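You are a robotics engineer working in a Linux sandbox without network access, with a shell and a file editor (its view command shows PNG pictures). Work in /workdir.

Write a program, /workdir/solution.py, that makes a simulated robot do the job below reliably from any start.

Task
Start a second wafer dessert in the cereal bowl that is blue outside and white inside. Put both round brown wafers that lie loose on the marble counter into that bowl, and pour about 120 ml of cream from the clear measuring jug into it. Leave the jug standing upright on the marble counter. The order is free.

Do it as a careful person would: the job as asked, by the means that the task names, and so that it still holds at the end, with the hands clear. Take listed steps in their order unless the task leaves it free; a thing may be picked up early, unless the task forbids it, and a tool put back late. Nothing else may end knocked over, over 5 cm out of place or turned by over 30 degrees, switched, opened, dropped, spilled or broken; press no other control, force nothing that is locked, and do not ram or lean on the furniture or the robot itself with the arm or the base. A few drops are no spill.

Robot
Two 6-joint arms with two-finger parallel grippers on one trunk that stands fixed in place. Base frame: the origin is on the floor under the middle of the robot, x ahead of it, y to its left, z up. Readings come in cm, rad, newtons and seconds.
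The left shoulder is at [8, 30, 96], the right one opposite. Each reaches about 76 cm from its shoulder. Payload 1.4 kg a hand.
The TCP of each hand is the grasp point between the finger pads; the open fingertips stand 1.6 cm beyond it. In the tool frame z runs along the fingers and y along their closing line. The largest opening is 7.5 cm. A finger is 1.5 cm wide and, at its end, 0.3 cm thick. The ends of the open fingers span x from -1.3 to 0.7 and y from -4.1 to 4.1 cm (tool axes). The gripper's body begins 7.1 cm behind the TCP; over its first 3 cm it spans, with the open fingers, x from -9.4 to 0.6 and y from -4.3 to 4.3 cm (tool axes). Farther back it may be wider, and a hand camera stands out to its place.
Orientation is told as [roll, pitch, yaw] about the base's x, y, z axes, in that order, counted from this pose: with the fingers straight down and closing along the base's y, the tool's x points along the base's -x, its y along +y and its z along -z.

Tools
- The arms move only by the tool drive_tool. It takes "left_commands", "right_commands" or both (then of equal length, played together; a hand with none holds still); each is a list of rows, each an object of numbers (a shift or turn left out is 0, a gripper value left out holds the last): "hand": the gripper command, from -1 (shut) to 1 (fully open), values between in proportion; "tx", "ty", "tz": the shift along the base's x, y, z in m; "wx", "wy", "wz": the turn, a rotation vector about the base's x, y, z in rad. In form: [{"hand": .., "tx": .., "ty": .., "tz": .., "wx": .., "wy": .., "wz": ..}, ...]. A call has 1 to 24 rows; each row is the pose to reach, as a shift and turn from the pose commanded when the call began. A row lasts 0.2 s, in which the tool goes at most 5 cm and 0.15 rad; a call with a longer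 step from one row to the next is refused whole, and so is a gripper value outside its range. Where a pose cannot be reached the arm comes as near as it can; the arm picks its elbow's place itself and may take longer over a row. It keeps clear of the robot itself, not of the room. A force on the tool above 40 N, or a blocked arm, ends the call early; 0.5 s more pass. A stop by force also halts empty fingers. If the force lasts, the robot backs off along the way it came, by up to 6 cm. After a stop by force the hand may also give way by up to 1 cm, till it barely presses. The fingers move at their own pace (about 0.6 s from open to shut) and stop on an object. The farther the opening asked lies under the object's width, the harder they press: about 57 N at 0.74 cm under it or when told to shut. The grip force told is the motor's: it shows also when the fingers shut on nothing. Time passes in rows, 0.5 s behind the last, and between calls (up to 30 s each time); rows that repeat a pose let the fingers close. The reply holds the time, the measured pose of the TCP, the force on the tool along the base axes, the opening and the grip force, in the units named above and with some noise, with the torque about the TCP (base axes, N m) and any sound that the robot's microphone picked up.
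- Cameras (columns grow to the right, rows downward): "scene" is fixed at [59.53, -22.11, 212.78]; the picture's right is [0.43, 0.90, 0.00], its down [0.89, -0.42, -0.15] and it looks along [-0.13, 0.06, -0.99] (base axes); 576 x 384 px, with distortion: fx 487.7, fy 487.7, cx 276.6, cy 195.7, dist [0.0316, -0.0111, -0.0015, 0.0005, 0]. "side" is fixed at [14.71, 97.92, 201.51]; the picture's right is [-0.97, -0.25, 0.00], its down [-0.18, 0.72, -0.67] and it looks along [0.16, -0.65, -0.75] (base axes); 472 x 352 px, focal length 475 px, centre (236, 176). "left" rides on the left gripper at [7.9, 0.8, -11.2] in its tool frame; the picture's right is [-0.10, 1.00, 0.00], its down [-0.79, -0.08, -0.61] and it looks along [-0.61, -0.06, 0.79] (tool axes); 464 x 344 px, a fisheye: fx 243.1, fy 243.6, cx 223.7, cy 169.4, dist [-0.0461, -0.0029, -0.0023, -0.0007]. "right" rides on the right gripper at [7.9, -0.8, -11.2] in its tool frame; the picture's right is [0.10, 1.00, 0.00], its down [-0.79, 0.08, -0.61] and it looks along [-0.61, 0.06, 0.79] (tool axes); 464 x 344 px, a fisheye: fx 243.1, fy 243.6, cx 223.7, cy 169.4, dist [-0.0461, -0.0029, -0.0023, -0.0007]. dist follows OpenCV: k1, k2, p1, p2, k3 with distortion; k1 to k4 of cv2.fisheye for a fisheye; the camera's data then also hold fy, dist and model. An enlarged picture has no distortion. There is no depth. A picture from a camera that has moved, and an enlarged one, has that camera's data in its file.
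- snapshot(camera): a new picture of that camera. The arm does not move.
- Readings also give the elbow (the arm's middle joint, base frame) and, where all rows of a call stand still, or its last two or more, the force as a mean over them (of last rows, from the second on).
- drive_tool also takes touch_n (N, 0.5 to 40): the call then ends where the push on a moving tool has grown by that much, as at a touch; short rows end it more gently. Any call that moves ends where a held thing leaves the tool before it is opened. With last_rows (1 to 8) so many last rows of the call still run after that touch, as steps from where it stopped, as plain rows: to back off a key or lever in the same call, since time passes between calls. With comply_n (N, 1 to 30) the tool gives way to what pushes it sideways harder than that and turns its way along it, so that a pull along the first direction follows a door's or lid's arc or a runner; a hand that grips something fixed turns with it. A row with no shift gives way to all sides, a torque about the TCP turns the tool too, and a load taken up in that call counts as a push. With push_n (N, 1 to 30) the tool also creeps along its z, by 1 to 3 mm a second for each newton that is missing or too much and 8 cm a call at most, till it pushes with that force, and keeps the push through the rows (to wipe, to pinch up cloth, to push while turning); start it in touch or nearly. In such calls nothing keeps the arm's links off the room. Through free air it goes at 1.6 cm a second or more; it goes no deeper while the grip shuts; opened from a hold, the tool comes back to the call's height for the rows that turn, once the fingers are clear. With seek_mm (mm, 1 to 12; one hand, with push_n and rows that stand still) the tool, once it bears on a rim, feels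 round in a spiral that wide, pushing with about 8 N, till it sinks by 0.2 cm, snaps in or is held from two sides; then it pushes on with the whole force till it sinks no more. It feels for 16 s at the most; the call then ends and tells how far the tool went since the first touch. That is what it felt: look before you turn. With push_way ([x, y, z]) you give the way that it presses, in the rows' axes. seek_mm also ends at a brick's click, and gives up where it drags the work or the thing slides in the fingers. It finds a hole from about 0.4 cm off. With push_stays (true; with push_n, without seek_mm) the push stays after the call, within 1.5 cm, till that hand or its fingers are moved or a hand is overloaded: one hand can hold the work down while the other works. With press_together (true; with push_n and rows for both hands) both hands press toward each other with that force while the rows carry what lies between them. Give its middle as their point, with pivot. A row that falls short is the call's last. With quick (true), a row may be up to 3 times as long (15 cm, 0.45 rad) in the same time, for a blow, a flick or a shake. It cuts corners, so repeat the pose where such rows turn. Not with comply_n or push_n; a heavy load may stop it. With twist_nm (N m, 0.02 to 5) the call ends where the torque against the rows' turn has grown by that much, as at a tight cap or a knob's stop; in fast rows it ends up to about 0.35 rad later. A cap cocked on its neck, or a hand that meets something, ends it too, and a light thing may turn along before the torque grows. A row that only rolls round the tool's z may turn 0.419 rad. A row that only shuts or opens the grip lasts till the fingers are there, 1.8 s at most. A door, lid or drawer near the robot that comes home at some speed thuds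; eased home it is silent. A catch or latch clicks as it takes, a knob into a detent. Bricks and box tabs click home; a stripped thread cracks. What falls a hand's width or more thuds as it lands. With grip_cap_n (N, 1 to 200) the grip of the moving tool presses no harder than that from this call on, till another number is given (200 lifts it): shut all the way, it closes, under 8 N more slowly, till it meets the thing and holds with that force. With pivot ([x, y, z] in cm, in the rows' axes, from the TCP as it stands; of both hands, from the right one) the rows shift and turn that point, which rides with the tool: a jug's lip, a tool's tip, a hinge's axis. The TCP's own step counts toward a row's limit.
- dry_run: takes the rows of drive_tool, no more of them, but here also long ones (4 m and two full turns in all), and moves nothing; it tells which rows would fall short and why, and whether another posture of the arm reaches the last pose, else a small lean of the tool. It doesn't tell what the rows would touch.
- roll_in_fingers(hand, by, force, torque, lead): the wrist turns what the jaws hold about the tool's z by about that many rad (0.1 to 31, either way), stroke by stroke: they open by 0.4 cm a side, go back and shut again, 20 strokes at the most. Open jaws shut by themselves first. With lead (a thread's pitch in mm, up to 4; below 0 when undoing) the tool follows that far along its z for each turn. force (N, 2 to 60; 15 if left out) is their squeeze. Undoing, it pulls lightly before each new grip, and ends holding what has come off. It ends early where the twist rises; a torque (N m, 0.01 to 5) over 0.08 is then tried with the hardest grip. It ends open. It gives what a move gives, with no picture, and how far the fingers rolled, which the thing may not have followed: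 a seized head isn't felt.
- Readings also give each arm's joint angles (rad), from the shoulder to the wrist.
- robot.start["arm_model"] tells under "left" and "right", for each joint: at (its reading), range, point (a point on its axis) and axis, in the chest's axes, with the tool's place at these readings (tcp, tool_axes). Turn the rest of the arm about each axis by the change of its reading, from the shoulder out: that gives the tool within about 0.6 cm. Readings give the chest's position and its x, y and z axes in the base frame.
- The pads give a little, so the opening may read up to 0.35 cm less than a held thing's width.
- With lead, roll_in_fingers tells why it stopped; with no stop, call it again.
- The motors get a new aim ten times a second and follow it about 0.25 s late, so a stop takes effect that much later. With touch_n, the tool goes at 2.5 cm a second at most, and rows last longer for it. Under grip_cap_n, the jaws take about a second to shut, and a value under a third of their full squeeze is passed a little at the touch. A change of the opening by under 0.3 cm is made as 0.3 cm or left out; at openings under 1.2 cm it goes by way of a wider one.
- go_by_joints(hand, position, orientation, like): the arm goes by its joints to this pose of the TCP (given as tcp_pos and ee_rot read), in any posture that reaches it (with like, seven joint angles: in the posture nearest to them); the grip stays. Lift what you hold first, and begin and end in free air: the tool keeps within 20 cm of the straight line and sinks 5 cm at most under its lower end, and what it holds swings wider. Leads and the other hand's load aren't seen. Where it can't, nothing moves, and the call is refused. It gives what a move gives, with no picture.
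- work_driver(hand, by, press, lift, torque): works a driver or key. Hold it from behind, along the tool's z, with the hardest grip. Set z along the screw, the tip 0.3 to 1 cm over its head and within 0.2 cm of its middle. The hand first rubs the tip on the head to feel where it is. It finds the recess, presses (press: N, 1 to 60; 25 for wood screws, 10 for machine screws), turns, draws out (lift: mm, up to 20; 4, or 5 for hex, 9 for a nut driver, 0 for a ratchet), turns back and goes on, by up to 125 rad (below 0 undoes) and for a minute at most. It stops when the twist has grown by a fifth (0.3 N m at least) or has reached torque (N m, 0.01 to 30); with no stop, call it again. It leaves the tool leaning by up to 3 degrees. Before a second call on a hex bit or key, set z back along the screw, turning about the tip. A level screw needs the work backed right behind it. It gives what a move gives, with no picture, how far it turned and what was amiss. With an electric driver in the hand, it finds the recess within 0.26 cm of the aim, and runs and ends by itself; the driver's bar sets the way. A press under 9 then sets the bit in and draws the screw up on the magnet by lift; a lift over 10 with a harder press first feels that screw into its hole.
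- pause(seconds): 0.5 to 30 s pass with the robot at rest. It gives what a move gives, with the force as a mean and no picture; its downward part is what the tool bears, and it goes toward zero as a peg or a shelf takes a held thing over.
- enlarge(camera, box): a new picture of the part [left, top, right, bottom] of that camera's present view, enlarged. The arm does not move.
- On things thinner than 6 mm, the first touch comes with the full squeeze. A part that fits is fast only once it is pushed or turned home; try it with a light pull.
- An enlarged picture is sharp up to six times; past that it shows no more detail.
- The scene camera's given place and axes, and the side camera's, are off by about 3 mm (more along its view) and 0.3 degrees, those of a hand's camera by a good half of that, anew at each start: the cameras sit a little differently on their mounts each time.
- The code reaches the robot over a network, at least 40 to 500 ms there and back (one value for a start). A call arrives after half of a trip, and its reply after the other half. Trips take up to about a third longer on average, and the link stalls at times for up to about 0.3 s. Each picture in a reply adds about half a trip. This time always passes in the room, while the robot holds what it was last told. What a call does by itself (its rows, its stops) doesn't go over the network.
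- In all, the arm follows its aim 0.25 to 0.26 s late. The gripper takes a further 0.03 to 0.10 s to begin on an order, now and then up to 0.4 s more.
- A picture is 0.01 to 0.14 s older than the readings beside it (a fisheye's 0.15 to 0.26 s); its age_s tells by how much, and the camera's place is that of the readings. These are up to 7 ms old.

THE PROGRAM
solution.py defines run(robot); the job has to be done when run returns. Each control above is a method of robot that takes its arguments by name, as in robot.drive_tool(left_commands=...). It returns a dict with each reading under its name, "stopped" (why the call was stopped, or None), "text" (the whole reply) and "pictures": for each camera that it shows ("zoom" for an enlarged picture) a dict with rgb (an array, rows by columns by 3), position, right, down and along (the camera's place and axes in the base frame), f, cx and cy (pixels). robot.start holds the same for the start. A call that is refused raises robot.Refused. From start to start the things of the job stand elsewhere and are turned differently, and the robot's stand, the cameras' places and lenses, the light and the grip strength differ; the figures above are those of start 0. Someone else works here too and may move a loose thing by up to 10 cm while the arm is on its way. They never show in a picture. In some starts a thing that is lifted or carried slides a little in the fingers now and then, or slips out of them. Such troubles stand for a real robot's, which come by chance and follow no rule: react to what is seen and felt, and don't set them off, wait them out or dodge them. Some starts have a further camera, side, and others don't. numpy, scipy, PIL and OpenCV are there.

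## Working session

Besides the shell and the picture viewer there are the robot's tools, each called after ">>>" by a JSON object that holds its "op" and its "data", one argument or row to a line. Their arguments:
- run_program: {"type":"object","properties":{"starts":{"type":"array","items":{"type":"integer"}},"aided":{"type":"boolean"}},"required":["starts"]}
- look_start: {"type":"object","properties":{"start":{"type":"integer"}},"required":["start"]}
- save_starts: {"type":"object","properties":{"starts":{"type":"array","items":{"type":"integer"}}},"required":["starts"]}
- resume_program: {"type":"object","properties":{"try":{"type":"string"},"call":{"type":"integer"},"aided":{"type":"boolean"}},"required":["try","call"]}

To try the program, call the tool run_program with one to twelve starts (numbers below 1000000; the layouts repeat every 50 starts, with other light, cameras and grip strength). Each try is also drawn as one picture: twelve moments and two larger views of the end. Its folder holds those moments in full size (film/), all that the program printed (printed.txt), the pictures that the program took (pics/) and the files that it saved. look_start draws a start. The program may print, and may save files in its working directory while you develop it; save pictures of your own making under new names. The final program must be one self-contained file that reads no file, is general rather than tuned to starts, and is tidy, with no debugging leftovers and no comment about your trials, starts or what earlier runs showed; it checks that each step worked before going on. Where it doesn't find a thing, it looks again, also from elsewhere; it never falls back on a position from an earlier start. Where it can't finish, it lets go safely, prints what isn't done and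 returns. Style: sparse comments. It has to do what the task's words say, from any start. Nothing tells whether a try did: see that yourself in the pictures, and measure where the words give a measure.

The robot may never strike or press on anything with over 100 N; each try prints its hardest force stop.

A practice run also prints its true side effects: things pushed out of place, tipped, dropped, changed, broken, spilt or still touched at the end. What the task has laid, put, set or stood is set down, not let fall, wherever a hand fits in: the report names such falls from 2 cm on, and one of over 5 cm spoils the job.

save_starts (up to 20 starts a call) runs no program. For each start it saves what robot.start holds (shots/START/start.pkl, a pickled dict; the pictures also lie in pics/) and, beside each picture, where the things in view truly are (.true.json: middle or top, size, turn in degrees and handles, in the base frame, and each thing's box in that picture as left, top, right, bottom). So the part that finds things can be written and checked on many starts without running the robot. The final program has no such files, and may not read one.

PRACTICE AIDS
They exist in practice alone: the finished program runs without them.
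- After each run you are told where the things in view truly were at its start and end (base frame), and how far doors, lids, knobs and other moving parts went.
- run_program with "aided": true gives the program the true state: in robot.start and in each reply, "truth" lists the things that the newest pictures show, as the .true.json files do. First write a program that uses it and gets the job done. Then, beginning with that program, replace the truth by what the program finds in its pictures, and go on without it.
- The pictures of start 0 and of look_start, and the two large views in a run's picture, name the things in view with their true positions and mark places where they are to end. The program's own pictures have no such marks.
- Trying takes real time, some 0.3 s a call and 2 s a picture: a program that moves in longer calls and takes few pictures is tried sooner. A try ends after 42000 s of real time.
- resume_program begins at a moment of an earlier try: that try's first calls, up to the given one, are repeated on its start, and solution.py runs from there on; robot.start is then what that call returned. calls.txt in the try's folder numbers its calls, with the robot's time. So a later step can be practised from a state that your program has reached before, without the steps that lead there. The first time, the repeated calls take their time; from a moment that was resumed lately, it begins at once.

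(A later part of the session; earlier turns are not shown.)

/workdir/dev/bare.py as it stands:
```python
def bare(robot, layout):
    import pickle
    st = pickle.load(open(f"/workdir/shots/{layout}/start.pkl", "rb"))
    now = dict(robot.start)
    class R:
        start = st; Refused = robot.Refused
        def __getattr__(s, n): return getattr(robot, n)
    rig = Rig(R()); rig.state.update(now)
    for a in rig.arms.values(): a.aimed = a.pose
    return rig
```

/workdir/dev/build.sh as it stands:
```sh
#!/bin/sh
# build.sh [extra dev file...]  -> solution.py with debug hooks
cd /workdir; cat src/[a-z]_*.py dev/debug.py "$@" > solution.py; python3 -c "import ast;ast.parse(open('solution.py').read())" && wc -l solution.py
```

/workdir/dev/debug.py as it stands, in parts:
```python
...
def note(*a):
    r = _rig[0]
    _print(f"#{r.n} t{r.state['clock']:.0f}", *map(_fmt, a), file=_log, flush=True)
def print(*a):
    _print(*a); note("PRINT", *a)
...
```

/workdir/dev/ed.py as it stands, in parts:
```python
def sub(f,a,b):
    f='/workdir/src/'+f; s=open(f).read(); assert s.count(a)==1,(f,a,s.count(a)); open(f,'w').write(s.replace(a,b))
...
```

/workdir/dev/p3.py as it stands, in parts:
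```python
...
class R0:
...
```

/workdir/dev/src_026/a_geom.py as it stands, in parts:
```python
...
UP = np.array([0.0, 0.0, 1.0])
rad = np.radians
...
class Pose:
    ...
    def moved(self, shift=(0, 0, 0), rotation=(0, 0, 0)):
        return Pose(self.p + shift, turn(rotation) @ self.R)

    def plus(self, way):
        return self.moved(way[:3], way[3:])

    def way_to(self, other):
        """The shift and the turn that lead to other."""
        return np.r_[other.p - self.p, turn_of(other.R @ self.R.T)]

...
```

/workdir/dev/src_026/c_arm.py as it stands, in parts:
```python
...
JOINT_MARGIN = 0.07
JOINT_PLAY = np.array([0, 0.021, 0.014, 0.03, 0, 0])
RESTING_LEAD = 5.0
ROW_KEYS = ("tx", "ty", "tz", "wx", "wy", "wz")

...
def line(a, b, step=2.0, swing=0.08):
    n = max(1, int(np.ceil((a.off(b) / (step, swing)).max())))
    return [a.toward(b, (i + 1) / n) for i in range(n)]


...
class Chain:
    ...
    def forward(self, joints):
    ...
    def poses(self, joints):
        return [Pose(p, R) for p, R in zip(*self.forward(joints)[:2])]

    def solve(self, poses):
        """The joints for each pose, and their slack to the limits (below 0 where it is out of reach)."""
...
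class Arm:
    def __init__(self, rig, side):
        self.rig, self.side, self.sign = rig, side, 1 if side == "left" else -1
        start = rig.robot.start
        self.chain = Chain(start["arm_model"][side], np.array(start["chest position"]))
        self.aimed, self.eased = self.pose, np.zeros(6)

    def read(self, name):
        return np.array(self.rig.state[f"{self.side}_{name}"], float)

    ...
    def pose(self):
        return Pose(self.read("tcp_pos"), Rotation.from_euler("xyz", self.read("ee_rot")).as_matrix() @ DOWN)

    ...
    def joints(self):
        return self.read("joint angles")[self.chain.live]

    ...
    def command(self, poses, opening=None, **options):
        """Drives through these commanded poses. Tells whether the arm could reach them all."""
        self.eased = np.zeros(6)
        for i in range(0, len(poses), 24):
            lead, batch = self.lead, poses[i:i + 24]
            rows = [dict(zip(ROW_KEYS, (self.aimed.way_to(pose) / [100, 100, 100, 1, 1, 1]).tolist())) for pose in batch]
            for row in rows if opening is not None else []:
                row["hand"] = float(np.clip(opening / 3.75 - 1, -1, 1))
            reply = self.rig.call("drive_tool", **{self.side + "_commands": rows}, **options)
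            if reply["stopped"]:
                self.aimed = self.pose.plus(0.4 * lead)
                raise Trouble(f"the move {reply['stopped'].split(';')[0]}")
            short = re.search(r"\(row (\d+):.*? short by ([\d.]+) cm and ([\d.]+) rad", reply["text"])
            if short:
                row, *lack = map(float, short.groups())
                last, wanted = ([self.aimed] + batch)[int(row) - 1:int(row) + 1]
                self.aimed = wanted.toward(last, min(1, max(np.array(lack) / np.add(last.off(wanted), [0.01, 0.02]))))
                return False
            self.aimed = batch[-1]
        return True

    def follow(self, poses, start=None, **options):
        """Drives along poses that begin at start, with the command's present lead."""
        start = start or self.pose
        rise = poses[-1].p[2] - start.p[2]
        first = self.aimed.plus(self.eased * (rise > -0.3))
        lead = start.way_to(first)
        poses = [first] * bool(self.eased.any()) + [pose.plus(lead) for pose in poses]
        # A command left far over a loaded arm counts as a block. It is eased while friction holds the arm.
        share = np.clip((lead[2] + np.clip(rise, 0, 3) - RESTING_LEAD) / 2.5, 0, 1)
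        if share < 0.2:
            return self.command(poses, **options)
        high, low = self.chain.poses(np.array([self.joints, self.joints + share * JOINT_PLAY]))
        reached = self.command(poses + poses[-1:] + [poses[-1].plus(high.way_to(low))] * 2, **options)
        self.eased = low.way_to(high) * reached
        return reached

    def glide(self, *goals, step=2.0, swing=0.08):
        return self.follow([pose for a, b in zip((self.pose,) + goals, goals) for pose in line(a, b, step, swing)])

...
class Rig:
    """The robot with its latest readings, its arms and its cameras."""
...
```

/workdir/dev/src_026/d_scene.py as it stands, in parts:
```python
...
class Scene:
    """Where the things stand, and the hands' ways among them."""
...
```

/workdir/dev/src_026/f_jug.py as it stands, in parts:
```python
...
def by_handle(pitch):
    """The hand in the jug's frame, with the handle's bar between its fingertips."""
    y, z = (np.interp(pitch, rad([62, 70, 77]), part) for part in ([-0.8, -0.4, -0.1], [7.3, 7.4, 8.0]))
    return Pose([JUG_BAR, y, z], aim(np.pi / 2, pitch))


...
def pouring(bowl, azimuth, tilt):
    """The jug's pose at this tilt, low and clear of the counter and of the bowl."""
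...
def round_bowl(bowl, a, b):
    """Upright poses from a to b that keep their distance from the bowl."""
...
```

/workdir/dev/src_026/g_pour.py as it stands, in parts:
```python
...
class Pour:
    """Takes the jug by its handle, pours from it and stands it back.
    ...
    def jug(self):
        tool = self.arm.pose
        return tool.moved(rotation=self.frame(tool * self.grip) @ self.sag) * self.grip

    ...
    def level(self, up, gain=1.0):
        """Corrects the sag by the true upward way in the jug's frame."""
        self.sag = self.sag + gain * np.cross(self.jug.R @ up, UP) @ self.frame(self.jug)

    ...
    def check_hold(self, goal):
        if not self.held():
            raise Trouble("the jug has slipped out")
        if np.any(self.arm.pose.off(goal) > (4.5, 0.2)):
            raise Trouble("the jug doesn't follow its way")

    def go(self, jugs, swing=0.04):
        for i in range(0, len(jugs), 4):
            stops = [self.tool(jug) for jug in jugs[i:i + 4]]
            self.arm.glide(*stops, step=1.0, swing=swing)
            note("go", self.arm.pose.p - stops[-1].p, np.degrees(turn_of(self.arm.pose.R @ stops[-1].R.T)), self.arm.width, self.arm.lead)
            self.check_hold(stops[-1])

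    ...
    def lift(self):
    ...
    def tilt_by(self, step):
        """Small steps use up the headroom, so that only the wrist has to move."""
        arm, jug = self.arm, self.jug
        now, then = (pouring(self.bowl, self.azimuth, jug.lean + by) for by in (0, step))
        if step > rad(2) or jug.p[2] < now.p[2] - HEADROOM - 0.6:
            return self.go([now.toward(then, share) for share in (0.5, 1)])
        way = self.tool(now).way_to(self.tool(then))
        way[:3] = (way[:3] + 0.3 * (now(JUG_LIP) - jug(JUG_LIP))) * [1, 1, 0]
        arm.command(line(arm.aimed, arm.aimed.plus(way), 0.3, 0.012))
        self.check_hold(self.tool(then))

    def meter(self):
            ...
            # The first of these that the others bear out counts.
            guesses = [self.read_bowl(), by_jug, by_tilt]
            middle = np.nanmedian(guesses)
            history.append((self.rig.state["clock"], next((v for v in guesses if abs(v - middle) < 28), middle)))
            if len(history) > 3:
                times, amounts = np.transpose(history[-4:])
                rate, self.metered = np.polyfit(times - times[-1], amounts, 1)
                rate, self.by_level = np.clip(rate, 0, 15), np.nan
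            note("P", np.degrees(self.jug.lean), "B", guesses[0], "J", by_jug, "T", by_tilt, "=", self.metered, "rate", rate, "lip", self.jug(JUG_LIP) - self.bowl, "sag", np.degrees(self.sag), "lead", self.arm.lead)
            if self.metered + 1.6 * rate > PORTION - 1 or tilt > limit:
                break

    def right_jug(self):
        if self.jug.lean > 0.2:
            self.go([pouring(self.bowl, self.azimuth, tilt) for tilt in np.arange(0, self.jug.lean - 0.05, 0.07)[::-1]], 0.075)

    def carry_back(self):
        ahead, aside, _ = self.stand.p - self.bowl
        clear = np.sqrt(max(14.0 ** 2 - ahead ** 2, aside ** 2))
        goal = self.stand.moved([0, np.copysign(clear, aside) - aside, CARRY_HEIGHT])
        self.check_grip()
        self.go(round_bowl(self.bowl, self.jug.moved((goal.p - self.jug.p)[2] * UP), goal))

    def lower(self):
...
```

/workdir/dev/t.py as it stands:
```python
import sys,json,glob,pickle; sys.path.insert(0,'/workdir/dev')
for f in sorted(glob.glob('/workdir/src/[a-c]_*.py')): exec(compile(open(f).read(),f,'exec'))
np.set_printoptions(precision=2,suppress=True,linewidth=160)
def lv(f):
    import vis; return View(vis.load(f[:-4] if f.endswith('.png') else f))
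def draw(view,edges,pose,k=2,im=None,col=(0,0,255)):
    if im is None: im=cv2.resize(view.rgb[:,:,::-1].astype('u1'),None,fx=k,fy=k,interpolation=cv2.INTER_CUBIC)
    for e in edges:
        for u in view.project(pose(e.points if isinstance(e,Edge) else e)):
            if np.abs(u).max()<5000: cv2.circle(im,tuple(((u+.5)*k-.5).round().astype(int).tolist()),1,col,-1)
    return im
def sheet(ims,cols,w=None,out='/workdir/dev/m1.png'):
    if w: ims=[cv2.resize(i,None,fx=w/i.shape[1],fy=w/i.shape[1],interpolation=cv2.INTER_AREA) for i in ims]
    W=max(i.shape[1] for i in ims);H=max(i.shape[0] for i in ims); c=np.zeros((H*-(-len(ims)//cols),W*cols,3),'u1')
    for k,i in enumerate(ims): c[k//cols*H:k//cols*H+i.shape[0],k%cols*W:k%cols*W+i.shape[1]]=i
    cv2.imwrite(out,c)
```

```bash
cd /workdir/dev; cat p1.py | head -30; cat > k1.py <<'EOF'
from p3 import *
rig=Rig(R0(7)); ch=rig.arms['left'].chain
np.set_printoptions(precision=3,suppress=True,linewidth=200)
q=np.array([0.667,0.76,1.04,0.23,0.86,-0.227]); P=ch.poses(q[None])[0]
for l in ([0.44,-0.78,6.65,-0.11,-0.17,-0.02],[0.83,-0.75,6.8,-0.11,-0.18,-0.02],[0.75,-0.64,6.0,-0.11,-0.18,-0.02],[0.82,-0.7,5.55,-0.11,-0.17,-0.02],[0.61,-0.44,6.85,-0.12,-0.16,-0.02],[-0.19,-0.41,4.73,-0.07,-0.15,0.02],[-0.16,-0.25,7.06,-0.11,-0.15,-0.02]):
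    print(l, ch.solve([P.plus(np.array(l))])[0][0]-q)
m=rig.robot.start['arm_model']['left']
for k,v in m.items(): print(k,v)
EOF
python3 k1.py; ls ../runs/026_start7
```

```text
from t import *
import time
def layout(s):
    tr=json.load(open(f'/workdir/shots/{s}/pics/000_scene.true.json'))['things']
    b=[t for t in tr if t['name']=='cereal bowl'][0]; j=[t for t in tr if t['name']=='measuring jug'][0]
    ws=np.array([t['centre'] for t in tr if t['name']=='vanilla wafer']); ws[:,2]=90
    jc=np.array(j['centre'])-1.5*heading(rad(j['yaw'])); jc[2]=90
    return Pose([*b['centre'][:2],90]),Pose(jc,about_z(rad(j['yaw']))),ws
def chains(s):
    d=pickle.load(open(f'/workdir/shots/{s}/start.pkl','rb'))
    return {k:Chain(d['arm_model'][k],np.array(d['chest position'])) for k in ('left','right')}
def pour_pose(bowl,beta,th,off=-3,margin=2):
    R=about_z(beta+np.pi)@turn([0,-th,0])
    z=max(6.8+(7.45+off+(margin-1.15)/np.cos(th))/np.tan(th+.066),2.5+14.42*np.cos(th)-2.1*np.sin(th))
    lip=bowl.p+off*heading(beta)+UP*z
    return Pose(lip-R@JUG_LIP,R)
if __name__=='__main__':
  for s in (0,2,4,5,6,9,16,18,22,29,39):
    bowl,jug,ws=layout(s); C=chains(s)['right']
    print(s,bowl.p[:2]); betas=np.arange(20,141,10); print('     ',' '.join(f'{b:5d}' for b in betas))
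    for p in (50,60,70,78):
        G=Pose(JUG_BAR,aim(np.pi/2,rad(p)))
        P=[pour_pose(bowl,rad(b),rad(th))*G for b in betas for th in (35,50,65,78)]
        q,sl=C.solve(P); print(f'{p:5d}',' '.join(f'{x:5.2f}' for x in sl.reshape(-1,4).min(1)))
[0.44, -0.78, 6.65, -0.11, -0.17, -0.02] [ 0.006 -0.054 -0.043 -0.084 -0.006 -0.031]
[0.83, -0.75, 6.8, -0.11, -0.18, -0.02] [ 0.001 -0.042 -0.069 -0.073 -0.008 -0.04 ]
[0.75, -0.64, 6.0, -0.11, -0.18, -0.02] [ 0.001 -0.053 -0.017 -0.113 -0.009 -0.04 ]
[0.82, -0.7, 5.55, -0.11, -0.17, -0.02] [-0.    -0.046 -0.014 -0.12  -0.012 -0.033]
[0.61, -0.44, 6.85, -0.12, -0.16, -0.02] [-0.004 -0.058 -0.038 -0.093 -0.021 -0.017]
[-0.19, -0.41, 4.73, -0.07, -0.15, 0.02] [ 0.02  -0.096  0.068 -0.115  0.052 -0.028]
[-0.16, -0.25, 7.06, -0.11, -0.15, -0.02] [ 0.003 -0.087 -0.01  -0.079 -0.014 -0.017]
at [0.00873, 0.46548, 0.0, 1.62577, 1.04161, 1.56626, -0.00367]
range [[-2.58309, 3.01942], [-1.53589, 2.05949], [0.0, 0.0], [0.03491, 3.05433], [-1.53589, 1.53589], [0.03491, 3.10669], [-2.05949, 2.05949]]
point [[6.0, 30.0, -4.09], [8.0, 29.98, 0.0], [8.0, 29.98, 0.0], [19.85, 29.88, 23.59], [44.09, 29.66, 16.61], [48.1, 29.63, 9.25], [44.18, 29.65, 5.68]]
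axis [[0.0, 0.0, -1.0], [0.0088, 1.0, 0.0], [0.0, 0.0, 0.0], [0.0088, 1.0, 0.0], [0.0088, 1.0, 0.0], [0.9999, -0.0087, 0.0087], [-0.0087, 0.0046, 1.0]]
slides [False, False, False, False, False, False, False]
tcp [39.9, 29.64, -7.45]
tool_axes [[-0.9999, 0.0124, -0.0087], [0.0125, 0.9999, -0.0045], [0.0087, -0.0046, -1.0]]
calls.txt
film
film.png
log.txt
pics
printed.txt
solution.py
```

```bash
cd /workdir; head -3 runs/023_start7/calls.txt; grep -n "184\.\|183\." runs/017_start7/calls.txt | head; grep -n "bar \|t18[3-6]" runs/017_start7/log.txt | cut -c1-200 | head -12
cat > dev/x9.py <<'EOF'
def run(robot):
    rig = bare(robot, 7); arm = rig.arms["left"]
    arm.aimed = arm.pose.moved([-0.21, -0.13, -1.0], [0.018, 0.037, 0.01])
    def exact(pose, q):
        q = q.copy()
        for _ in range(8):
            p, R, places, axes = arm.chain.forward(q[None])
            J = np.concatenate([np.cross(axes[0], p[0] - places[0]), axes[0]], -1).T
            q += np.linalg.solve(J, Pose(p[0], R[0]).way_to(pose))
        return q
    def show(tag):
        q = exact(arm.aimed, arm.joints); q0 = exact(arm.pose, arm.joints)
        note(tag, arm.pose.p, arm.lead, "dq", np.round(q - q0, 3).tolist().__repr__(), "q", np.round(q0, 3).tolist().__repr__())
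    qc = exact(arm.aimed, arm.joints); q0 = exact(arm.pose, arm.joints)
    def to(*qs):
        nonlocal qc
        poses = []
        for q in qs:
            n = max(1, int(np.abs(q - qc).max() / 0.02))
            poses += arm.chain.poses(np.linspace(qc, q, n + 1)[1:]); qc = q
        arm.command(poses)
    show("start")
    goal = exact(arm.pose.moved(4.5 * UP), q0)
    up = np.array([0, -0.056, -0.035, -0.1, 0, -0.03]); mid = np.array([0, -0.04, -0.015, -0.06, 0, -0.025])
    to(goal + up, goal + up, goal + up, goal + mid); show("lifted")
    for j, seq in ((1, [-1] * 8 + [1] * 14 + [-1] * 6), (2, [-1] * 9 + [1] * 16 + [-1] * 7), (3, [1] * 5 + [-1] * 22)):
        for s in seq:
            to(qc + np.eye(6)[j] * 0.006 * s); show(f"j{j+1} {s:+d}")
EOF
sh dev/build.sh dev/bare.py dev/x9.py
```

```text
1 1.6 s drive_tool
2 3.5 s drive_tool
3 5.8 s drive_tool
117:117 183.8 s enlarge
103:#114 t182 bar 0.96 54.0 offset [-1.73  0.26  1.76] sag [-2.03  3.04  0.  ]
107:#118 t185       TRUE jug [58.60 -15.50 97.70] yaw -170.00 tilt 5
108:#118 t185 go [-0.6   0.49 -2.07] [2.19 4.43 0.66] 0.96 [[ 0.39 -0.62  1.08] [-0.02 -0.04 -0.  ]]
142:#148 t230 bar 0.97 54.2 offset [-1.83  0.29  1.88] sag [-2.1   3.36  0.  ]
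210:#199 t310 bar 0.97 54.3 offset [-1.8   0.3   1.83] sag [-2.14  3.19  0.  ]
302:#262 t404 bar 0.96 54.4 offset [-1.83  0.28  1.86] sag [-2.06  3.43  0.  ]
337:#295 t452 bar 0.96 54.2 offset [-1.86  0.27  1.96] sag [-2.35  3.73  0.  ]
411:#351 t540 bar 0.97 53.9 offset [-1.83  0.24  1.95] sag [-2.48  3.63  0.  ]
456:#389 t597 bar 0.96 54.1 offset [-1.86  0.23  1.99] sag [-2.51  3.86  0.  ]
492:#419 t643 bar 0.97 53.8 offset [-1.85  0.17  1.92] sag [-3.01  3.8   0.  ]
1510 solution.py
```

>>> {"op": "resume_program", "data": {
  "try": "017_start7",
  "call": 117
}}

```text
start 7: the program crashed; ended at 195 s after 9 calls; force stops 0; side effects: jug is still touched; picture: runs/028_start7/film.png
truly, at the start (base frame, cm): vanilla wafer middle [54.5, 23.3, 90.4], turned -16.0 degrees; cereal bowl middle [66.4, 9.4, 93.4], turned 79.0 degrees; vanilla wafer middle [50.7, 6.5, 90.4], turned -9.0 degrees; measuring jug middle [62.2, -18.9, 97.2], turned 28.0 degrees; counter front top [61.0, 5.0, 90.0], turned -90.0 degrees; right dish cupboard door middle [52.4, -21.9, 51.1], turned to 0.0 degrees (shut 0.0, open 108.0); left dish cupboard door middle [52.4, 17.9, 51.1], turned to 0.0 degrees (shut 0.0, open 108.0)
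truly, at the end (base frame, cm): vanilla wafer middle [67.2, 7.5, 91.6], turned -15.0 degrees; cereal bowl middle [66.4, 9.4, 93.4], turned 79.0 degrees; vanilla wafer middle [68.3, 8.8, 91.2], turned 27.0 degrees; measuring jug middle [57.5, -14.7, 98.2], turned -168.0 degrees; counter front top [61.0, 5.0, 90.0], turned -90.0 degrees; banana slice middle [88.5, -4.8, 93.7], turned 74.0 degrees; banana slice middle [89.7, -1.9, 93.4], turned -38.0 degrees; banana slice middle [91.6, -7.6, 93.9], turned -150.0 degrees; banana slice middle [91.6, -4.6, 93.1], turned 46.0 degrees
truly, parts that move: right dish cupboard door turns from 0 (shut) to 108 (open) degrees: 0 at the start, 0 to 0 on the way, 0 at the end; left dish cupboard door turns from 0 (shut) to 108 (open) degrees: 0 at the start, 0 to 0 on the way, 0 at the end
Traceback (most recent call last):
  File "solution.py", line 1510, in run
    to(qc + np.eye(6)[j] * 0.006 * s); show(f"j{j+1} {s:+d}")
    ~~^^^^^^^^^^^^^^^^^^^^^^^^^^^^^^^
  File "solution.py", line 1503, in to
    arm.command(poses)
    ~~~~~~~~~~~^^^^^^^
  File "solution.py", line 658, in command
    raise Trouble(f"the move {reply['stopped'].split(';')[0]}")
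<run_path>.Trouble: the move stopped in row 1 (left hand): the arm was blocked
```

```bash
cd /workdir; cut -c1-220 runs/028_start7/log.txt
```

```text
#0 t184 start [ 50.25 -17.67  99.6 ] [-0.21 -0.13 -1.    0.02  0.04  0.01] dq [0.005, 0.017, -0.011, 0.022, 0.01, 0.019] q [0.668, 0.852, 1.017, 0.12, 0.861, -0.249]
#1 t187 lifted [ 49.93 -17.25 103.79] [ 0.73 -0.64  4.53 -0.08 -0.14 -0.01] dq [0.002, -0.026, -0.036, -0.078, -0.003, -0.034] q [0.666, 0.848, 0.842, 0.324, 0.864, -0.24]
#2 t188 j2 -1 [ 49.89 -17.17 103.73] [ 0.71 -0.67  4.96 -0.09 -0.15 -0.01] dq [0.003, -0.03, -0.04, -0.08, -0.002, -0.035] q [0.665, 0.845, 0.846, 0.326, 0.864, -0.239]
#3 t189 j2 -1 [ 49.92 -17.15 103.89] [ 0.62 -0.64  5.18 -0.09 -0.15 -0.02] dq [0.003, -0.037, -0.031, -0.087, -0.003, -0.035] q [0.665, 0.847, 0.837, 0.333, 0.864, -0.239]
#4 t190 j2 -1 [ 49.92 -17.13 103.89] [ 0.56 -0.61  5.56 -0.09 -0.16 -0.02] dq [0.003, -0.042, -0.033, -0.086, -0.003, -0.035] q [0.664, 0.846, 0.839, 0.332, 0.864, -0.239]
#5 t191 j2 -1 [ 49.8  -17.11 103.91] [ 0.61 -0.58  5.91 -0.1  -0.17 -0.01] dq [0.002, -0.046, -0.032, -0.093, -0.003, -0.035] q [0.665, 0.844, 0.838, 0.34, 0.864, -0.239]
#6 t192 j2 -1 [ 49.91 -17.15 104.04] [ 0.43 -0.49  6.15 -0.1  -0.17 -0.02] dq [0.003, -0.052, -0.033, -0.084, -0.004, -0.037] q [0.665, 0.843, 0.84, 0.33, 0.865, -0.237]
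#7 t193 j2 -1 [ 49.82 -17.11 104.26] [ 0.46 -0.48  6.31 -0.1  -0.17 -0.01] dq [0.003, -0.054, -0.031, -0.09, -0.003, -0.035] q [0.665, 0.84, 0.838, 0.336, 0.864, -0.239]
#8 t194 j2 -1 [ 49.81 -17.1  104.46] [ 0.4  -0.43  6.48 -0.11 -0.17 -0.02] dq [0.002, -0.056, -0.033, -0.088, -0.005, -0.035] q [0.666, 0.835, 0.84, 0.334, 0.866, -0.239]
#9 t195 TEXT 1 stopped stops so far: 1 | stopped in row 1 (left hand): the arm was blocked; the commanded pose is now the measured one
```

```bash
cd /workdir; python3 - <<'EOF'
s=open('dev/x9.py').read()
i=s.index("    for j, seq in")
s=s[:i]+'''    for j, seq in ((3, [-1] * 14 + [1] * 20), (2, [-1] * 12 + [1] * 14), (1, [-1] * 12)):
        for s in seq:
            to(qc + np.eye(6)[j] * 0.006 * s); show(f"j{j+1} {s:+d}")
'''
open('dev/x9.py','w').write(s)
EOF
sh dev/build.sh dev/bare.py dev/x9.py
```

```text
1510 solution.py
```

>>> {"op": "resume_program", "data": {
  "try": "017_start7",
  "call": 117
}}

```text
start 7: the program crashed; ended at 246 s after 65 calls; force stops 0; side effects: jug is still touched; picture: runs/029_start7/film.png
truly, at the start (base frame, cm): vanilla wafer middle [54.5, 23.3, 90.4], turned -16.0 degrees; cereal bowl middle [66.4, 9.4, 93.4], turned 79.0 degrees; vanilla wafer middle [50.7, 6.5, 90.4], turned -9.0 degrees; measuring jug middle [62.2, -18.9, 97.2], turned 28.0 degrees; counter front top [61.0, 5.0, 90.0], turned -90.0 degrees; right dish cupboard door middle [52.4, -21.9, 51.1], turned to 0.0 degrees (shut 0.0, open 108.0); left dish cupboard door middle [52.4, 17.9, 51.1], turned to 0.0 degrees (shut 0.0, open 108.0)
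truly, at the end (base frame, cm): vanilla wafer middle [67.2, 7.5, 91.6], turned -15.0 degrees; cereal bowl middle [66.4, 9.4, 93.4], turned 79.0 degrees; vanilla wafer middle [68.3, 8.8, 91.2], turned 27.0 degrees; measuring jug middle [57.9, -15.0, 98.0], turned -169.0 degrees; counter front top [61.0, 5.0, 90.0], turned -90.0 degrees; banana slice middle [88.5, -4.8, 93.7], turned 74.0 degrees; banana slice middle [89.7, -1.9, 93.4], turned -38.0 degrees; banana slice middle [91.6, -7.6, 93.9], turned -150.0 degrees; banana slice middle [91.6, -4.6, 93.1], turned 46.0 degrees
truly, parts that move: right dish cupboard door turns from 0 (shut) to 108 (open) degrees: 0 at the start, 0 to 0 on the way, 0 at the end; left dish cupboard door turns from 0 (shut) to 108 (open) degrees: 0 at the start, 0 to 0 on the way, 0 at the end
Traceback (most recent call last):
  File "solution.py", line 1510, in run
    to(qc + np.eye(6)[j] * 0.006 * s); show(f"j{j+1} {s:+d}")
    ~~^^^^^^^^^^^^^^^^^^^^^^^^^^^^^^^
  File "solution.py", line 1503, in to
    arm.command(poses)
    ~~~~~~~~~~~^^^^^^^
  File "solution.py", line 658, in command
    raise Trouble(f"the move {reply['stopped'].split(';')[0]}")
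<run_path>.Trouble: the move stopped in row 1 (left hand): the arm was blocked
```

```bash
cd /workdir; cut -c1-220 runs/029_start7/log.txt
```

```text
#0 t184 start [ 50.25 -17.67  99.6 ] [-0.21 -0.13 -1.    0.02  0.04  0.01] dq [0.005, 0.017, -0.011, 0.022, 0.01, 0.019] q [0.668, 0.852, 1.017, 0.12, 0.861, -0.249]
#1 t187 lifted [ 49.97 -17.27 104.76] [ 0.69 -0.62  3.56 -0.07 -0.13 -0.01] dq [0.003, -0.019, -0.023, -0.078, -0.0, -0.035] q [0.665, 0.841, 0.829, 0.324, 0.861, -0.239]
#2 t188 j4 -1 [ 49.94 -17.25 104.61] [ 0.77 -0.68  3.82 -0.07 -0.13 -0.01] dq [0.003, -0.019, -0.028, -0.083, -0.001, -0.035] q [0.665, 0.84, 0.834, 0.323, 0.862, -0.239]
#3 t189 j4 -1 [ 49.91 -17.2  104.27] [ 0.84 -0.76  4.27 -0.08 -0.15 -0.01] dq [0.003, -0.022, -0.029, -0.094, 0.002, -0.035] q [0.664, 0.844, 0.835, 0.328, 0.859, -0.24]
#4 t190 j4 -1 [ 49.94 -17.22 104.31] [ 0.86 -0.78  4.34 -0.09 -0.15 -0.01] dq [0.003, -0.022, -0.027, -0.1, -0.001, -0.035] q [0.665, 0.844, 0.833, 0.328, 0.862, -0.239]
#5 t191 j4 -1 [ 50.15 -17.28 104.31] [ 0.7  -0.76  4.46 -0.09 -0.15 -0.01] dq [0.004, -0.033, -0.01, -0.109, 0.001, -0.034] q [0.663, 0.855, 0.817, 0.331, 0.86, -0.24]
#6 t192 j4 -1 [ 50.2  -17.47 103.9 ] [ 0.69 -0.6   4.98 -0.09 -0.15 -0.01] dq [0.002, -0.032, -0.033, -0.085, -0.002, -0.036] q [0.665, 0.854, 0.839, 0.301, 0.863, -0.238]
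#7 t193 j4 -1 [ 50.32 -17.46 104.13] [ 0.62 -0.65  4.86 -0.09 -0.15 -0.01] dq [0.004, -0.035, -0.023, -0.093, 0.0, -0.035] q [0.664, 0.856, 0.83, 0.303, 0.861, -0.239]
#8 t194 j4 -1 [ 50.32 -17.42 103.96] [ 0.66 -0.72  5.15 -0.09 -0.16 -0.01] dq [0.004, -0.036, -0.025, -0.101, 0.0, -0.034] q [0.663, 0.858, 0.831, 0.305, 0.861, -0.24]
#9 t195 j4 -1 [ 50.31 -17.53 104.25] [ 0.72 -0.65  4.97 -0.09 -0.16 -0.01] dq [0.003, -0.036, -0.018, -0.105, 0.002, -0.034] q [0.665, 0.858, 0.825, 0.303, 0.859, -0.24]
#10 t196 j4 -1 [ 50.36 -17.49 104.23] [ 0.71 -0.72  5.11 -0.1  -0.16 -0.01] dq [0.004, -0.036, -0.02, -0.109, 0.001, -0.035] q [0.664, 0.857, 0.827, 0.302, 0.86, -0.24]
#11 t197 j4 -1 [ 50.36 -17.54 104.27] [ 0.75 -0.71  5.18 -0.1  -0.17 -0.01] dq [0.003, -0.036, -0.02, -0.113, 0.0, -0.034] q [0.665, 0.857, 0.827, 0.299, 0.861, -0.24]
#12 t198 j4 -1 [ 50.38 -17.49 104.27] [ 0.78 -0.79  5.3  -0.1  -0.17 -0.01] dq [0.004, -0.033, -0.025, -0.116, -0.001, -0.035] q [0.664, 0.855, 0.831, 0.296, 0.862, -0.239]
#13 t199 j4 -1 [ 50.5  -17.68 104.82] [ 0.7  -0.64  4.86 -0.09 -0.16 -0.01] dq [0.002, -0.033, -0.016, -0.11, -0.001, -0.035] q [0.665, 0.855, 0.823, 0.284, 0.863, -0.239]
#14 t200 j4 -1 [ 50.6  -17.66 104.81] [ 0.64 -0.69  4.99 -0.1  -0.16 -0.01] dq [0.004, -0.035, -0.016, -0.113, -0.001, -0.035] q [0.664, 0.857, 0.822, 0.281, 0.862, -0.239]
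#15 t201 j4 -1 [ 50.62 -17.81 104.38] [ 0.66 -0.57  5.53 -0.1  -0.16 -0.01] dq [0.002, -0.036, -0.033, -0.097, -0.001, -0.033] q [0.666, 0.858, 0.839, 0.259, 0.862, -0.241]
#16 t202 j4 +1 [ 50.62 -17.79 104.43] [ 0.62 -0.56  5.37 -0.09 -0.16 -0.01] dq [0.002, -0.034, -0.035, -0.09, -0.003, -0.034] q [0.666, 0.856, 0.841, 0.258, 0.864, -0.24]
#17 t202 j4 +1 [ 50.56 -17.62 104.3 ] [ 0.64 -0.7   5.38 -0.1  -0.16 -0.01] dq [0.004, -0.035, -0.03, -0.102, -0.001, -0.033] q [0.664, 0.857, 0.836, 0.276, 0.862, -0.241]
#18 t203 j4 +1 [ 50.59 -17.63 104.33] [ 0.57 -0.65  5.24 -0.09 -0.16 -0.01] dq [0.004, -0.036, -0.027, -0.096, -0.001, -0.034] q [0.664, 0.858, 0.833, 0.276, 0.862, -0.241]
#19 t204 j4 +1 [ 50.39 -17.6  104.16] [ 0.72 -0.65  5.29 -0.1  -0.16 -0.01] dq [0.003, -0.034, -0.031, -0.099, -0.0, -0.033] q [0.665, 0.856, 0.837, 0.285, 0.861, -0.241]
#20 t205 j4 +1 [ 50.42 -17.6  104.16] [ 0.65 -0.61  5.18 -0.09 -0.16 -0.01] dq [0.003, -0.035, -0.031, -0.091, 0.0, -0.033] q [0.665, 0.856, 0.837, 0.284, 0.861, -0.241]
#21 t206 j4 +1 [ 50.4  -17.57 104.05] [ 0.63 -0.61  5.17 -0.09 -0.15 -0.01] dq [0.003, -0.038, -0.025, -0.094, 0.001, -0.032] q [0.664, 0.859, 0.832, 0.292, 0.86, -0.242]
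#22 t207 j4 +1 [ 50.38 -17.55 104.03] [ 0.6  -0.59  5.08 -0.09 -0.15 -0.01] dq [0.003, -0.037, -0.026, -0.091, -0.0, -0.033] q [0.665, 0.859, 0.832, 0.295, 0.862, -0.241]
#23 t208 j4 +1 [ 50.26 -17.5  103.84] [ 0.68 -0.61  5.15 -0.09 -0.15 -0.01] dq [0.003, -0.035, -0.031, -0.088, 0.001, -0.034] q [0.665, 0.857, 0.837, 0.298, 0.86, -0.24]
#24 t209 j4 +1 [ 50.27 -17.47 103.96] [ 0.62 -0.6   4.92 -0.09 -0.15 -0.01] dq [0.003, -0.035, -0.027, -0.087, 0.0, -0.034] q [0.665, 0.857, 0.834, 0.303, 0.861, -0.24]
#25 t210 j4 +1 [ 50.21 -17.44 103.76] [ 0.64 -0.6   5.01 -0.09 -0.15 -0.01] dq [0.003, -0.035, -0.029, -0.085, -0.001, -0.034] q [0.665, 0.857, 0.836, 0.307, 0.862, -0.24]
#26 t210 j4 +1 [ 50.17 -17.4  103.66] [ 0.63 -0.6   4.99 -0.09 -0.15 -0.01] dq [0.003, -0.036, -0.029, -0.084, -0.0, -0.033] q [0.665, 0.858, 0.835, 0.312, 0.861, -0.241]
#27 t211 j4 +1 [ 50.17 -17.39 103.66] [ 0.58 -0.57  4.88 -0.08 -0.14 -0.01] dq [0.004, -0.037, -0.027, -0.08, 0.002, -0.033] q [0.664, 0.859, 0.833, 0.314, 0.859, -0.241]
#28 t212 j4 +1 [ 49.92 -17.2  103.25] [ 0.79 -0.73  5.18 -0.09 -0.16 -0.01] dq [0.003, -0.035, -0.031, -0.094, 0.002, -0.033] q [0.664, 0.857, 0.838, 0.334, 0.859, -0.241]
#29 t213 j4 +1 [ 49.97 -17.19 103.35] [ 0.69 -0.7   4.97 -0.09 -0.15 -0.01] dq [0.004, -0.034, -0.032, -0.085, -0.0, -0.034] q [0.664, 0.855, 0.838, 0.331, 0.861, -0.24]
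#30 t214 j4 +1 [ 49.87 -17.16 103.18] [ 0.74 -0.69  5.03 -0.09 -0.15 -0.01] dq [0.003, -0.035, -0.031, -0.088, 0.0, -0.033] q [0.665, 0.857, 0.837, 0.34, 0.861, -0.241]
#31 t215 j4 +1 [ 49.88 -17.19 103.08] [ 0.68 -0.62  5.02 -0.09 -0.15 -0.01] dq [0.003, -0.038, -0.028, -0.084, -0.0, -0.033] q [0.665, 0.86, 0.834, 0.342, 0.862, -0.241]
#32 t216 j4 +1 [ 49.74 -17.18 102.94] [ 0.77 -0.59  5.05 -0.09 -0.15 -0.01] dq [0.002, -0.038, -0.03, -0.083, 0.002, -0.033] q [0.666, 0.859, 0.836, 0.347, 0.859, -0.242]
#33 t217 j4 +1 [ 49.74 -17.03 102.8 ] [ 0.72 -0.7   5.08 -0.09 -0.15 -0.01] dq [0.004, -0.035, -0.037, -0.078, 0.002, -0.034] q [0.664, 0.856, 0.844, 0.348, 0.859, -0.24]
#34 t218 j4 +1 [ 49.65 -17.01 102.72] [ 0.76 -0.68  5.05 -0.09 -0.15 -0.01] dq [0.003, -0.036, -0.033, -0.082, -0.0, -0.034] q [0.665, 0.858, 0.839, 0.359, 0.861, -0.24]
#35 t218 j4 +1 [ 49.63 -16.88 102.82] [ 0.73 -0.77  4.84 -0.09 -0.15 -0.01] dq [0.004, -0.035, -0.028, -0.088, 0.001, -0.033] q [0.663, 0.857, 0.834, 0.37, 0.86, -0.241]
#36 t219 j3 -1 [ 49.64 -16.89 102.83] [ 0.75 -0.79  5.09 -0.09 -0.16 -0.01] dq [0.004, -0.036, -0.032, -0.089, 0.001, -0.034] q [0.663, 0.858, 0.832, 0.371, 0.86, -0.24]
#37 t220 j3 -1 [ 49.56 -16.95 102.82] [ 0.86 -0.75  5.35 -0.1  -0.16 -0.01] dq [0.003, -0.036, -0.039, -0.088, 0.002, -0.033] q [0.665, 0.857, 0.833, 0.371, 0.86, -0.241]
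#38 t221 j3 -1 [ 49.7  -16.95 103.6 ] [ 0.74 -0.77  4.83 -0.09 -0.15 -0.01] dq [0.005, -0.034, -0.026, -0.094, 0.003, -0.033] q [0.663, 0.856, 0.814, 0.376, 0.859, -0.241]
#39 t222 j3 -1 [ 49.79 -17.08 103.79] [ 0.68 -0.66  4.9  -0.09 -0.15 -0.01] dq [0.003, -0.034, -0.032, -0.083, 0.001, -0.034] q [0.664, 0.856, 0.814, 0.365, 0.86, -0.24]
#40 t223 j3 -1 [ 49.77 -17.1  103.75] [ 0.72 -0.66  5.2  -0.09 -0.16 -0.01] dq [0.003, -0.037, -0.031, -0.089, 0.002, -0.033] q [0.664, 0.859, 0.808, 0.371, 0.859, -0.241]
#41 t224 j3 -1 [ 49.8  -17.1  103.93] [ 0.71 -0.68  5.28 -0.09 -0.16 -0.01] dq [0.003, -0.036, -0.034, -0.089, 0.002, -0.033] q [0.664, 0.858, 0.804, 0.371, 0.86, -0.241]
#42 t225 j3 -1 [ 49.79 -17.1  103.94] [ 0.75 -0.69  5.53 -0.1  -0.16 -0.01] dq [0.003, -0.036, -0.041, -0.089, 0.001, -0.033] q [0.664, 0.858, 0.805, 0.371, 0.86, -0.241]
#43 t226 j3 -1 [ 49.82 -17.12 104.38] [ 0.74 -0.69  5.35 -0.1  -0.16 -0.01] dq [0.003, -0.034, -0.037, -0.093, 0.001, -0.03] q [0.665, 0.856, 0.795, 0.375, 0.86, -0.244]
#44 t226 j3 -1 [ 49.86 -17.16 105.31] [ 0.72 -0.67  4.68 -0.09 -0.15 -0.01] dq [0.003, -0.031, -0.022, -0.101, -0.0, -0.032] q [0.665, 0.853, 0.774, 0.383, 0.861, -0.242]
#45 t228 j3 -1 [ 49.96 -17.2  105.48] [ 0.63 -0.64  4.77 -0.09 -0.15 -0.01] dq [0.004, -0.036, -0.016, -0.102, 0.003, -0.032] q [0.664, 0.858, 0.763, 0.384, 0.858, -0.242]
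#46 t228 j3 -1 [ 50.03 -17.29 105.52] [ 0.58 -0.56  4.99 -0.09 -0.15 -0.01] dq [0.003, -0.035, -0.027, -0.092, -0.001, -0.033] q [0.665, 0.857, 0.767, 0.374, 0.862, -0.241]
#47 t229 j3 -1 [ 50.08 -17.21 105.49] [ 0.55 -0.66  5.28 -0.09 -0.16 -0.01] dq [0.004, -0.033, -0.039, -0.088, -0.001, -0.034] q [0.664, 0.854, 0.773, 0.37, 0.862, -0.24]
#48 t230 j3 +1 [ 50.03 -17.26 105.41] [ 0.58 -0.59  5.1  -0.09 -0.15 -0.01] dq [0.003, -0.033, -0.036, -0.085, -0.0, -0.034] q [0.664, 0.854, 0.776, 0.367, 0.861, -0.24]
#49 t231 j3 +1 [ 49.96 -17.26 105.3 ] [ 0.63 -0.58  4.95 -0.09 -0.15 -0.01] dq [0.003, -0.037, -0.021, -0.098, 0.001, -0.031] q [0.665, 0.859, 0.767, 0.38, 0.86, -0.243]
#50 t232 j3 +1 [ 49.96 -17.26 105.09] [ 0.62 -0.57  4.9  -0.09 -0.15 -0.01] dq [0.003, -0.036, -0.024, -0.092, -0.0, -0.032] q [0.665, 0.858, 0.776, 0.374, 0.861, -0.242]
#51 t233 j3 +1 [ 49.94 -17.27 105.07] [ 0.62 -0.54  4.66 -0.09 -0.15 -0.01] dq [0.002, -0.037, -0.016, -0.094, 0.0, -0.031] q [0.665, 0.859, 0.774, 0.376, 0.861, -0.243]
#52 t234 j3 +1 [ 49.92 -17.18 104.46] [ 0.62 -0.61  5.01 -0.09 -0.15 -0.01] dq [0.003, -0.036, -0.028, -0.088, -0.001, -0.033] q [0.665, 0.858, 0.792, 0.37, 0.862, -0.241]
#53 t235 j3 +1 [ 49.86 -17.1  104.53] [ 0.65 -0.68  4.68 -0.09 -0.15 -0.01] dq [0.004, -0.036, -0.017, -0.098, 0.002, -0.033] q [0.664, 0.858, 0.787, 0.38, 0.859, -0.241]
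#54 t236 j3 +1 [ 49.8  -17.15 103.94] [ 0.69 -0.61  5.01 -0.09 -0.15 -0.01] dq [0.003, -0.037, -0.027, -0.088, 0.001, -0.033] q [0.665, 0.859, 0.803, 0.37, 0.86, -0.241]
#55 t236 j3 +1 [ 49.79 -17.07 103.54] [ 0.68 -0.67  5.15 -0.09 -0.15 -0.01] dq [0.003, -0.038, -0.03, -0.088, -0.0, -0.033] q [0.664, 0.86, 0.812, 0.37, 0.861, -0.241]
#56 t237 j3 +1 [ 49.8  -17.05 103.14] [ 0.64 -0.67  5.29 -0.09 -0.15 -0.01] dq [0.004, -0.041, -0.031, -0.084, 0.001, -0.033] q [0.664, 0.862, 0.819, 0.366, 0.861, -0.241]
#57 t238 j3 +1 [ 49.71 -17.01 103.02] [ 0.71 -0.69  5.15 -0.09 -0.15 -0.01] dq [0.004, -0.041, -0.025, -0.091, 0.002, -0.03] q [0.664, 0.863, 0.819, 0.373, 0.859, -0.245]
#58 t239 j3 +1 [ 49.65 -16.8  102.7 ] [ 0.74 -0.88  5.22 -0.1  -0.16 -0.01] dq [0.005, -0.036, -0.032, -0.094, -0.0, -0.031] q [0.662, 0.858, 0.832, 0.376, 0.861, -0.243]
#59 t240 j3 +1 [ 49.62 -16.93 102.55] [ 0.74 -0.72  5.11 -0.09 -0.15 -0.01] dq [0.003, -0.04, -0.025, -0.091, 0.0, -0.032] q [0.664, 0.862, 0.831, 0.373, 0.861, -0.242]
#60 t241 j3 +1 [ 49.42 -16.85 101.61] [ 0.91 -0.78  5.79 -0.1  -0.16 -0.01] dq [0.003, -0.039, -0.047, -0.082, 0.002, -0.031] q [0.665, 0.861, 0.859, 0.364, 0.859, -0.243]
#61 t242 j3 +1 [ 49.37 -16.9  101.64] [ 0.93 -0.7   5.5  -0.1  -0.16 -0.01] dq [0.001, -0.039, -0.041, -0.082, 0.001, -0.032] q [0.666, 0.861, 0.859, 0.364, 0.86, -0.242]
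#62 t243 j2 -1 [ 49.45 -16.83 101.82] [ 0.79 -0.73  5.69 -0.1  -0.16 -0.01] dq [0.003, -0.043, -0.039, -0.082, 0.0, -0.031] q [0.665, 0.858, 0.858, 0.364, 0.861, -0.243]
#63 t244 j2 -1 [ 49.43 -16.88 101.98] [ 0.76 -0.64  5.91 -0.1  -0.16 -0.01] dq [0.003, -0.05, -0.032, -0.086, 0.003, -0.033] q [0.665, 0.86, 0.85, 0.368, 0.858, -0.242]
#64 t244 j2 -1 [ 49.44 -16.88 102.11] [ 0.69 -0.59  6.15 -0.1  -0.17 -0.01] dq [0.003, -0.055, -0.031, -0.086, 0.002, -0.033] q [0.665, 0.858, 0.849, 0.368, 0.859, -0.241]
#65 t246 TEXT 1 stopped stops so far: 1 | stopped in row 1 (left hand): the arm was blocked; the commanded pose is now the measured one
```

```bash
cd /workdir
cat dev/ed.py; python3 - <<'EOF'
import sys; sys.path.insert(0,'dev')
from ed import *
sub('c_arm.py','''JOINT_PLAY = np.array([0, 0.021, 0.014, 0.03, 0, 0])
RESTING_LEAD = 5.0
''','''SHOULDER_PLAY = 0.024
''')
sub('c_arm.py','self.aimed, self.eased = self.pose, np.zeros(6)','self.aimed = self.pose')
sub('c_arm.py','''        self.eased = np.zeros(6)
''','')
s=open('src/c_arm.py').read()
i=s.index('    def follow('); j=s.index('    def glide(')
s=s[:i]+'''    def shifted(self, change):
        """The way that the tool goes with this change of the joints."""
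        here, there = self.chain.poses(np.array([self.joints, self.joints + change]))
        return here.way_to(there)

    def follow(self, poses, start=None, **options):
        """Drives along poses that begin at start, with the command's present lead."""
        lead = (start or self.pose).way_to(self.aimed)
        poses = [pose.plus(lead) for pose in poses]
        if lead[2] > 2.5:
            shoulder = self.chain.solve([self.aimed] + poses)[0][:, 1]
            if shoulder[-1] < shoulder.max() - 0.003:
                # The loaded shoulder needs a push to rise. Left on at the call's end, that push counts as a block.
                push = self.shifted([0, -SHOULDER_PLAY, 0, 0, 0, 0])
                shares = [0.5] + [1] * len(poses) + [1, 0.6, 0.3, 0]
                poses = [pose.plus(push * share) for pose, share in zip([self.aimed] + poses + poses[-1:] * 4, shares)]
        return self.command(poses, **options)

    def creep(self, way):
        """A small move of the loaded arm in which the shoulder doesn't rise."""
        change = np.diff(self.chain.solve([self.pose, self.pose.plus(way)])[0], axis=0)[0]
        way = way + self.shifted(min(change[1], 0) * np.array([0, -1, 1, 0, 0, 0]))
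        self.command(line(self.aimed, self.aimed.plus(way), 0.3, 0.012))

'''+s[j:]
open('src/c_arm.py','w').write(s)
sub('g_pour.py','arm.command(line(arm.aimed, arm.aimed.plus(way), 0.3, 0.012))','arm.creep(way)')
EOF
cat > dev/x10.py <<'EOF'
def run(robot):
    rig = bare(robot, 7); arm = rig.arms["left"]
    arm.aimed = arm.pose.moved([-0.21, -0.13, -1.0], [0.018, 0.037, 0.01])
    scene = Scene(rig); scene.bowl = Pose([66.7, 8.5, 90])
    pour = Pour(scene, arm, by_handle(rad(70)), rad(65), 0)
    pour.level(UP); pour.stand, pour.slack = pour.jug, (arm.lead, pour.sag); pour.offset = np.array([-1.73, 0.26, 1.76])
    pour.lift()
    for k in range(3):
        pour.go(round_bowl(pour.bowl, pour.jug, pouring(pour.bowl, pour.azimuth, 0)))
        pour.go([pouring(pour.bowl, pour.azimuth, tilt) for tilt in np.linspace(0, rad(46), 17)[1:]])
        pour.tilt_by(rad(3)); pour.tilt_by(rad(2.1))
        pour.right_jug(); pour.carry_back()
        pour.go([pour.jug.moved(1.0 * UP)]); pour.go([pour.jug.moved(0.5 * UP)]); pour.go([pour.jug.moved(0.3 * UP)])
        pour.lower(); pour.lift()
    pour.lower()
EOF
python3 - <<'EOF'
s=open('/workdir/dev/debug.py').read()
s+='''
def lag(arm):
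    def exact(pose):
        q = arm.joints.copy()
        for _ in range(8):
            p, R, places, axes = arm.chain.forward(q[None])
            J = np.concatenate([np.cross(axes[0], p[0] - places[0]), axes[0]], -1).T
            q += np.linalg.solve(J, Pose(p[0], R[0]).way_to(pose))
        return q
    return "dq" + str(np.round(1000 * (exact(arm.aimed) - exact(arm.pose))[1:4]).astype(int)) + " q2 %.3f" % arm.joints[1]
'''
open('/workdir/dev/debug.py','w').write(s)
import sys; sys.path.insert(0,'/workdir/dev')
from ed import *
sub('g_pour.py','self.arm.width, self.arm.lead)\n            self.check_hold(stops','self.arm.width, self.arm.lead[:3], lag(self.arm))\n            self.check_hold(stops')
sub('g_pour.py','"lead", self.arm.lead)','"lead", self.arm.lead[2], lag(self.arm))')
EOF
sh dev/build.sh dev/bare.py dev/x10.py
```

```text
def sub(f,a,b):
    f='/workdir/src/'+f; s=open(f).read(); assert s.count(a)==1,(f,a,s.count(a)); open(f,'w').write(s.replace(a,b))
def between(f,a,b,new):
    f='/workdir/src/'+f; s=open(f).read(); assert s.count(a)==1,(f,a,s.count(a)); i=s.index(a); j=s.index(b,i) if b else len(s); open(f,'w').write(s[:i]+new+s[j:])
1513 solution.py
```

>>> {"op": "resume_program", "data": {
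  "try": "017_start7",
  "call": 117,
  "aided": true
}}

```text
start 7: the program crashed; ended at 223 s after 16 calls; force stops 0; side effects: jug tipped; jug is still touched; picture: runs/030_start7/film.png
truly, at the start (base frame, cm): vanilla wafer middle [54.5, 23.3, 90.4], turned -16.0 degrees; cereal bowl middle [66.4, 9.4, 93.4], turned 79.0 degrees; vanilla wafer middle [50.7, 6.5, 90.4], turned -9.0 degrees; measuring jug middle [62.2, -18.9, 97.2], turned 28.0 degrees; counter front top [61.0, 5.0, 90.0], turned -90.0 degrees; right dish cupboard door middle [52.4, -21.9, 51.1], turned to 0.0 degrees (shut 0.0, open 108.0); left dish cupboard door middle [52.4, 17.9, 51.1], turned to 0.0 degrees (shut 0.0, open 108.0)
truly, at the end (base frame, cm): vanilla wafer middle [67.2, 7.5, 91.6], turned -15.0 degrees; cereal bowl middle [66.4, 9.4, 93.4], turned 79.0 degrees; vanilla wafer middle [68.3, 8.8, 91.2], turned 27.0 degrees; measuring jug middle [58.8, -2.5, 101.4], turned -106.0 degrees; counter front top [61.0, 5.0, 90.0], turned -90.0 degrees; banana slice middle [88.5, -4.8, 93.7], turned 74.0 degrees; banana slice middle [89.7, -1.9, 93.4], turned -38.0 degrees; banana slice middle [91.6, -7.6, 93.9], turned -150.0 degrees; banana slice middle [91.6, -4.6, 93.1], turned 46.0 degrees; banana slice middle [91.7, 0.2, 93.1], turned -120.0 degrees; banana slice middle [94.7, -7.1, 93.2], turned 129.0 degrees; embossed plate middle [95.2, -2.4, 92.9], turned -78.0 degrees; vanilla wafer middle [94.3, 10.9, 100.7], turned -62.0 degrees; banana slice middle [95.1, 4.1, 93.6], turned 159.0 degrees; banana slice middle [96.8, -1.8, 93.9], turned 99.0 degrees; banana slice middle [97.8, -4.8, 94.6], turned -93.0 degrees
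truly, parts that move: right dish cupboard door turns from 0 (shut) to 108 (open) degrees: 0 at the start, 0 to 0 on the way, 0 at the end; left dish cupboard door turns from 0 (shut) to 108 (open) degrees: 0 at the start, 0 to 0 on the way, 0 at the end
Traceback (most recent call last):
  File "solution.py", line 1509, in run
    pour.tilt_by(rad(3)); pour.tilt_by(rad(2.1))
                          ~~~~~~~~~~~~^^^^^^^^^^
  File "solution.py", line 1277, in tilt_by
    return self.go([now.toward(then, share) for share in (0.5, 1)])
           ~~~~~~~^^^^^^^^^^^^^^^^^^^^^^^^^^^^^^^^^^^^^^^^^^^^^^^^^
  File "solution.py", line 1188, in go
    self.arm.glide(*stops, step=1.0, swing=swing)
    ~~~~~~~~~~~~~~^^^^^^^^^^^^^^^^^^^^^^^^^^^^^^^
  File "solution.py", line 691, in glide
    return self.follow([pose for a, b in zip((self.pose,) + goals, goals) for pose in line(a, b, step, swing)])
           ~~~~~~~~~~~^^^^^^^^^^^^^^^^^^^^^^^^^^^^^^^^^^^^^^^^^^^^^^^^^^^^^^^^^^^^^^^^^^^^^^^^^^^^^^^^^^^^^^^^^
  File "solution.py", line 682, in follow
    return self.command(poses, **options)
           ~~~~~~~~~~~~^^^^^^^^^^^^^^^^^^
  File "solution.py", line 656, in command
    raise Trouble(f"the move {reply['stopped'].split(';')[0]}")
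<run_path>.Trouble: the move stopped in row 2 (left hand): the arm was blocked
```

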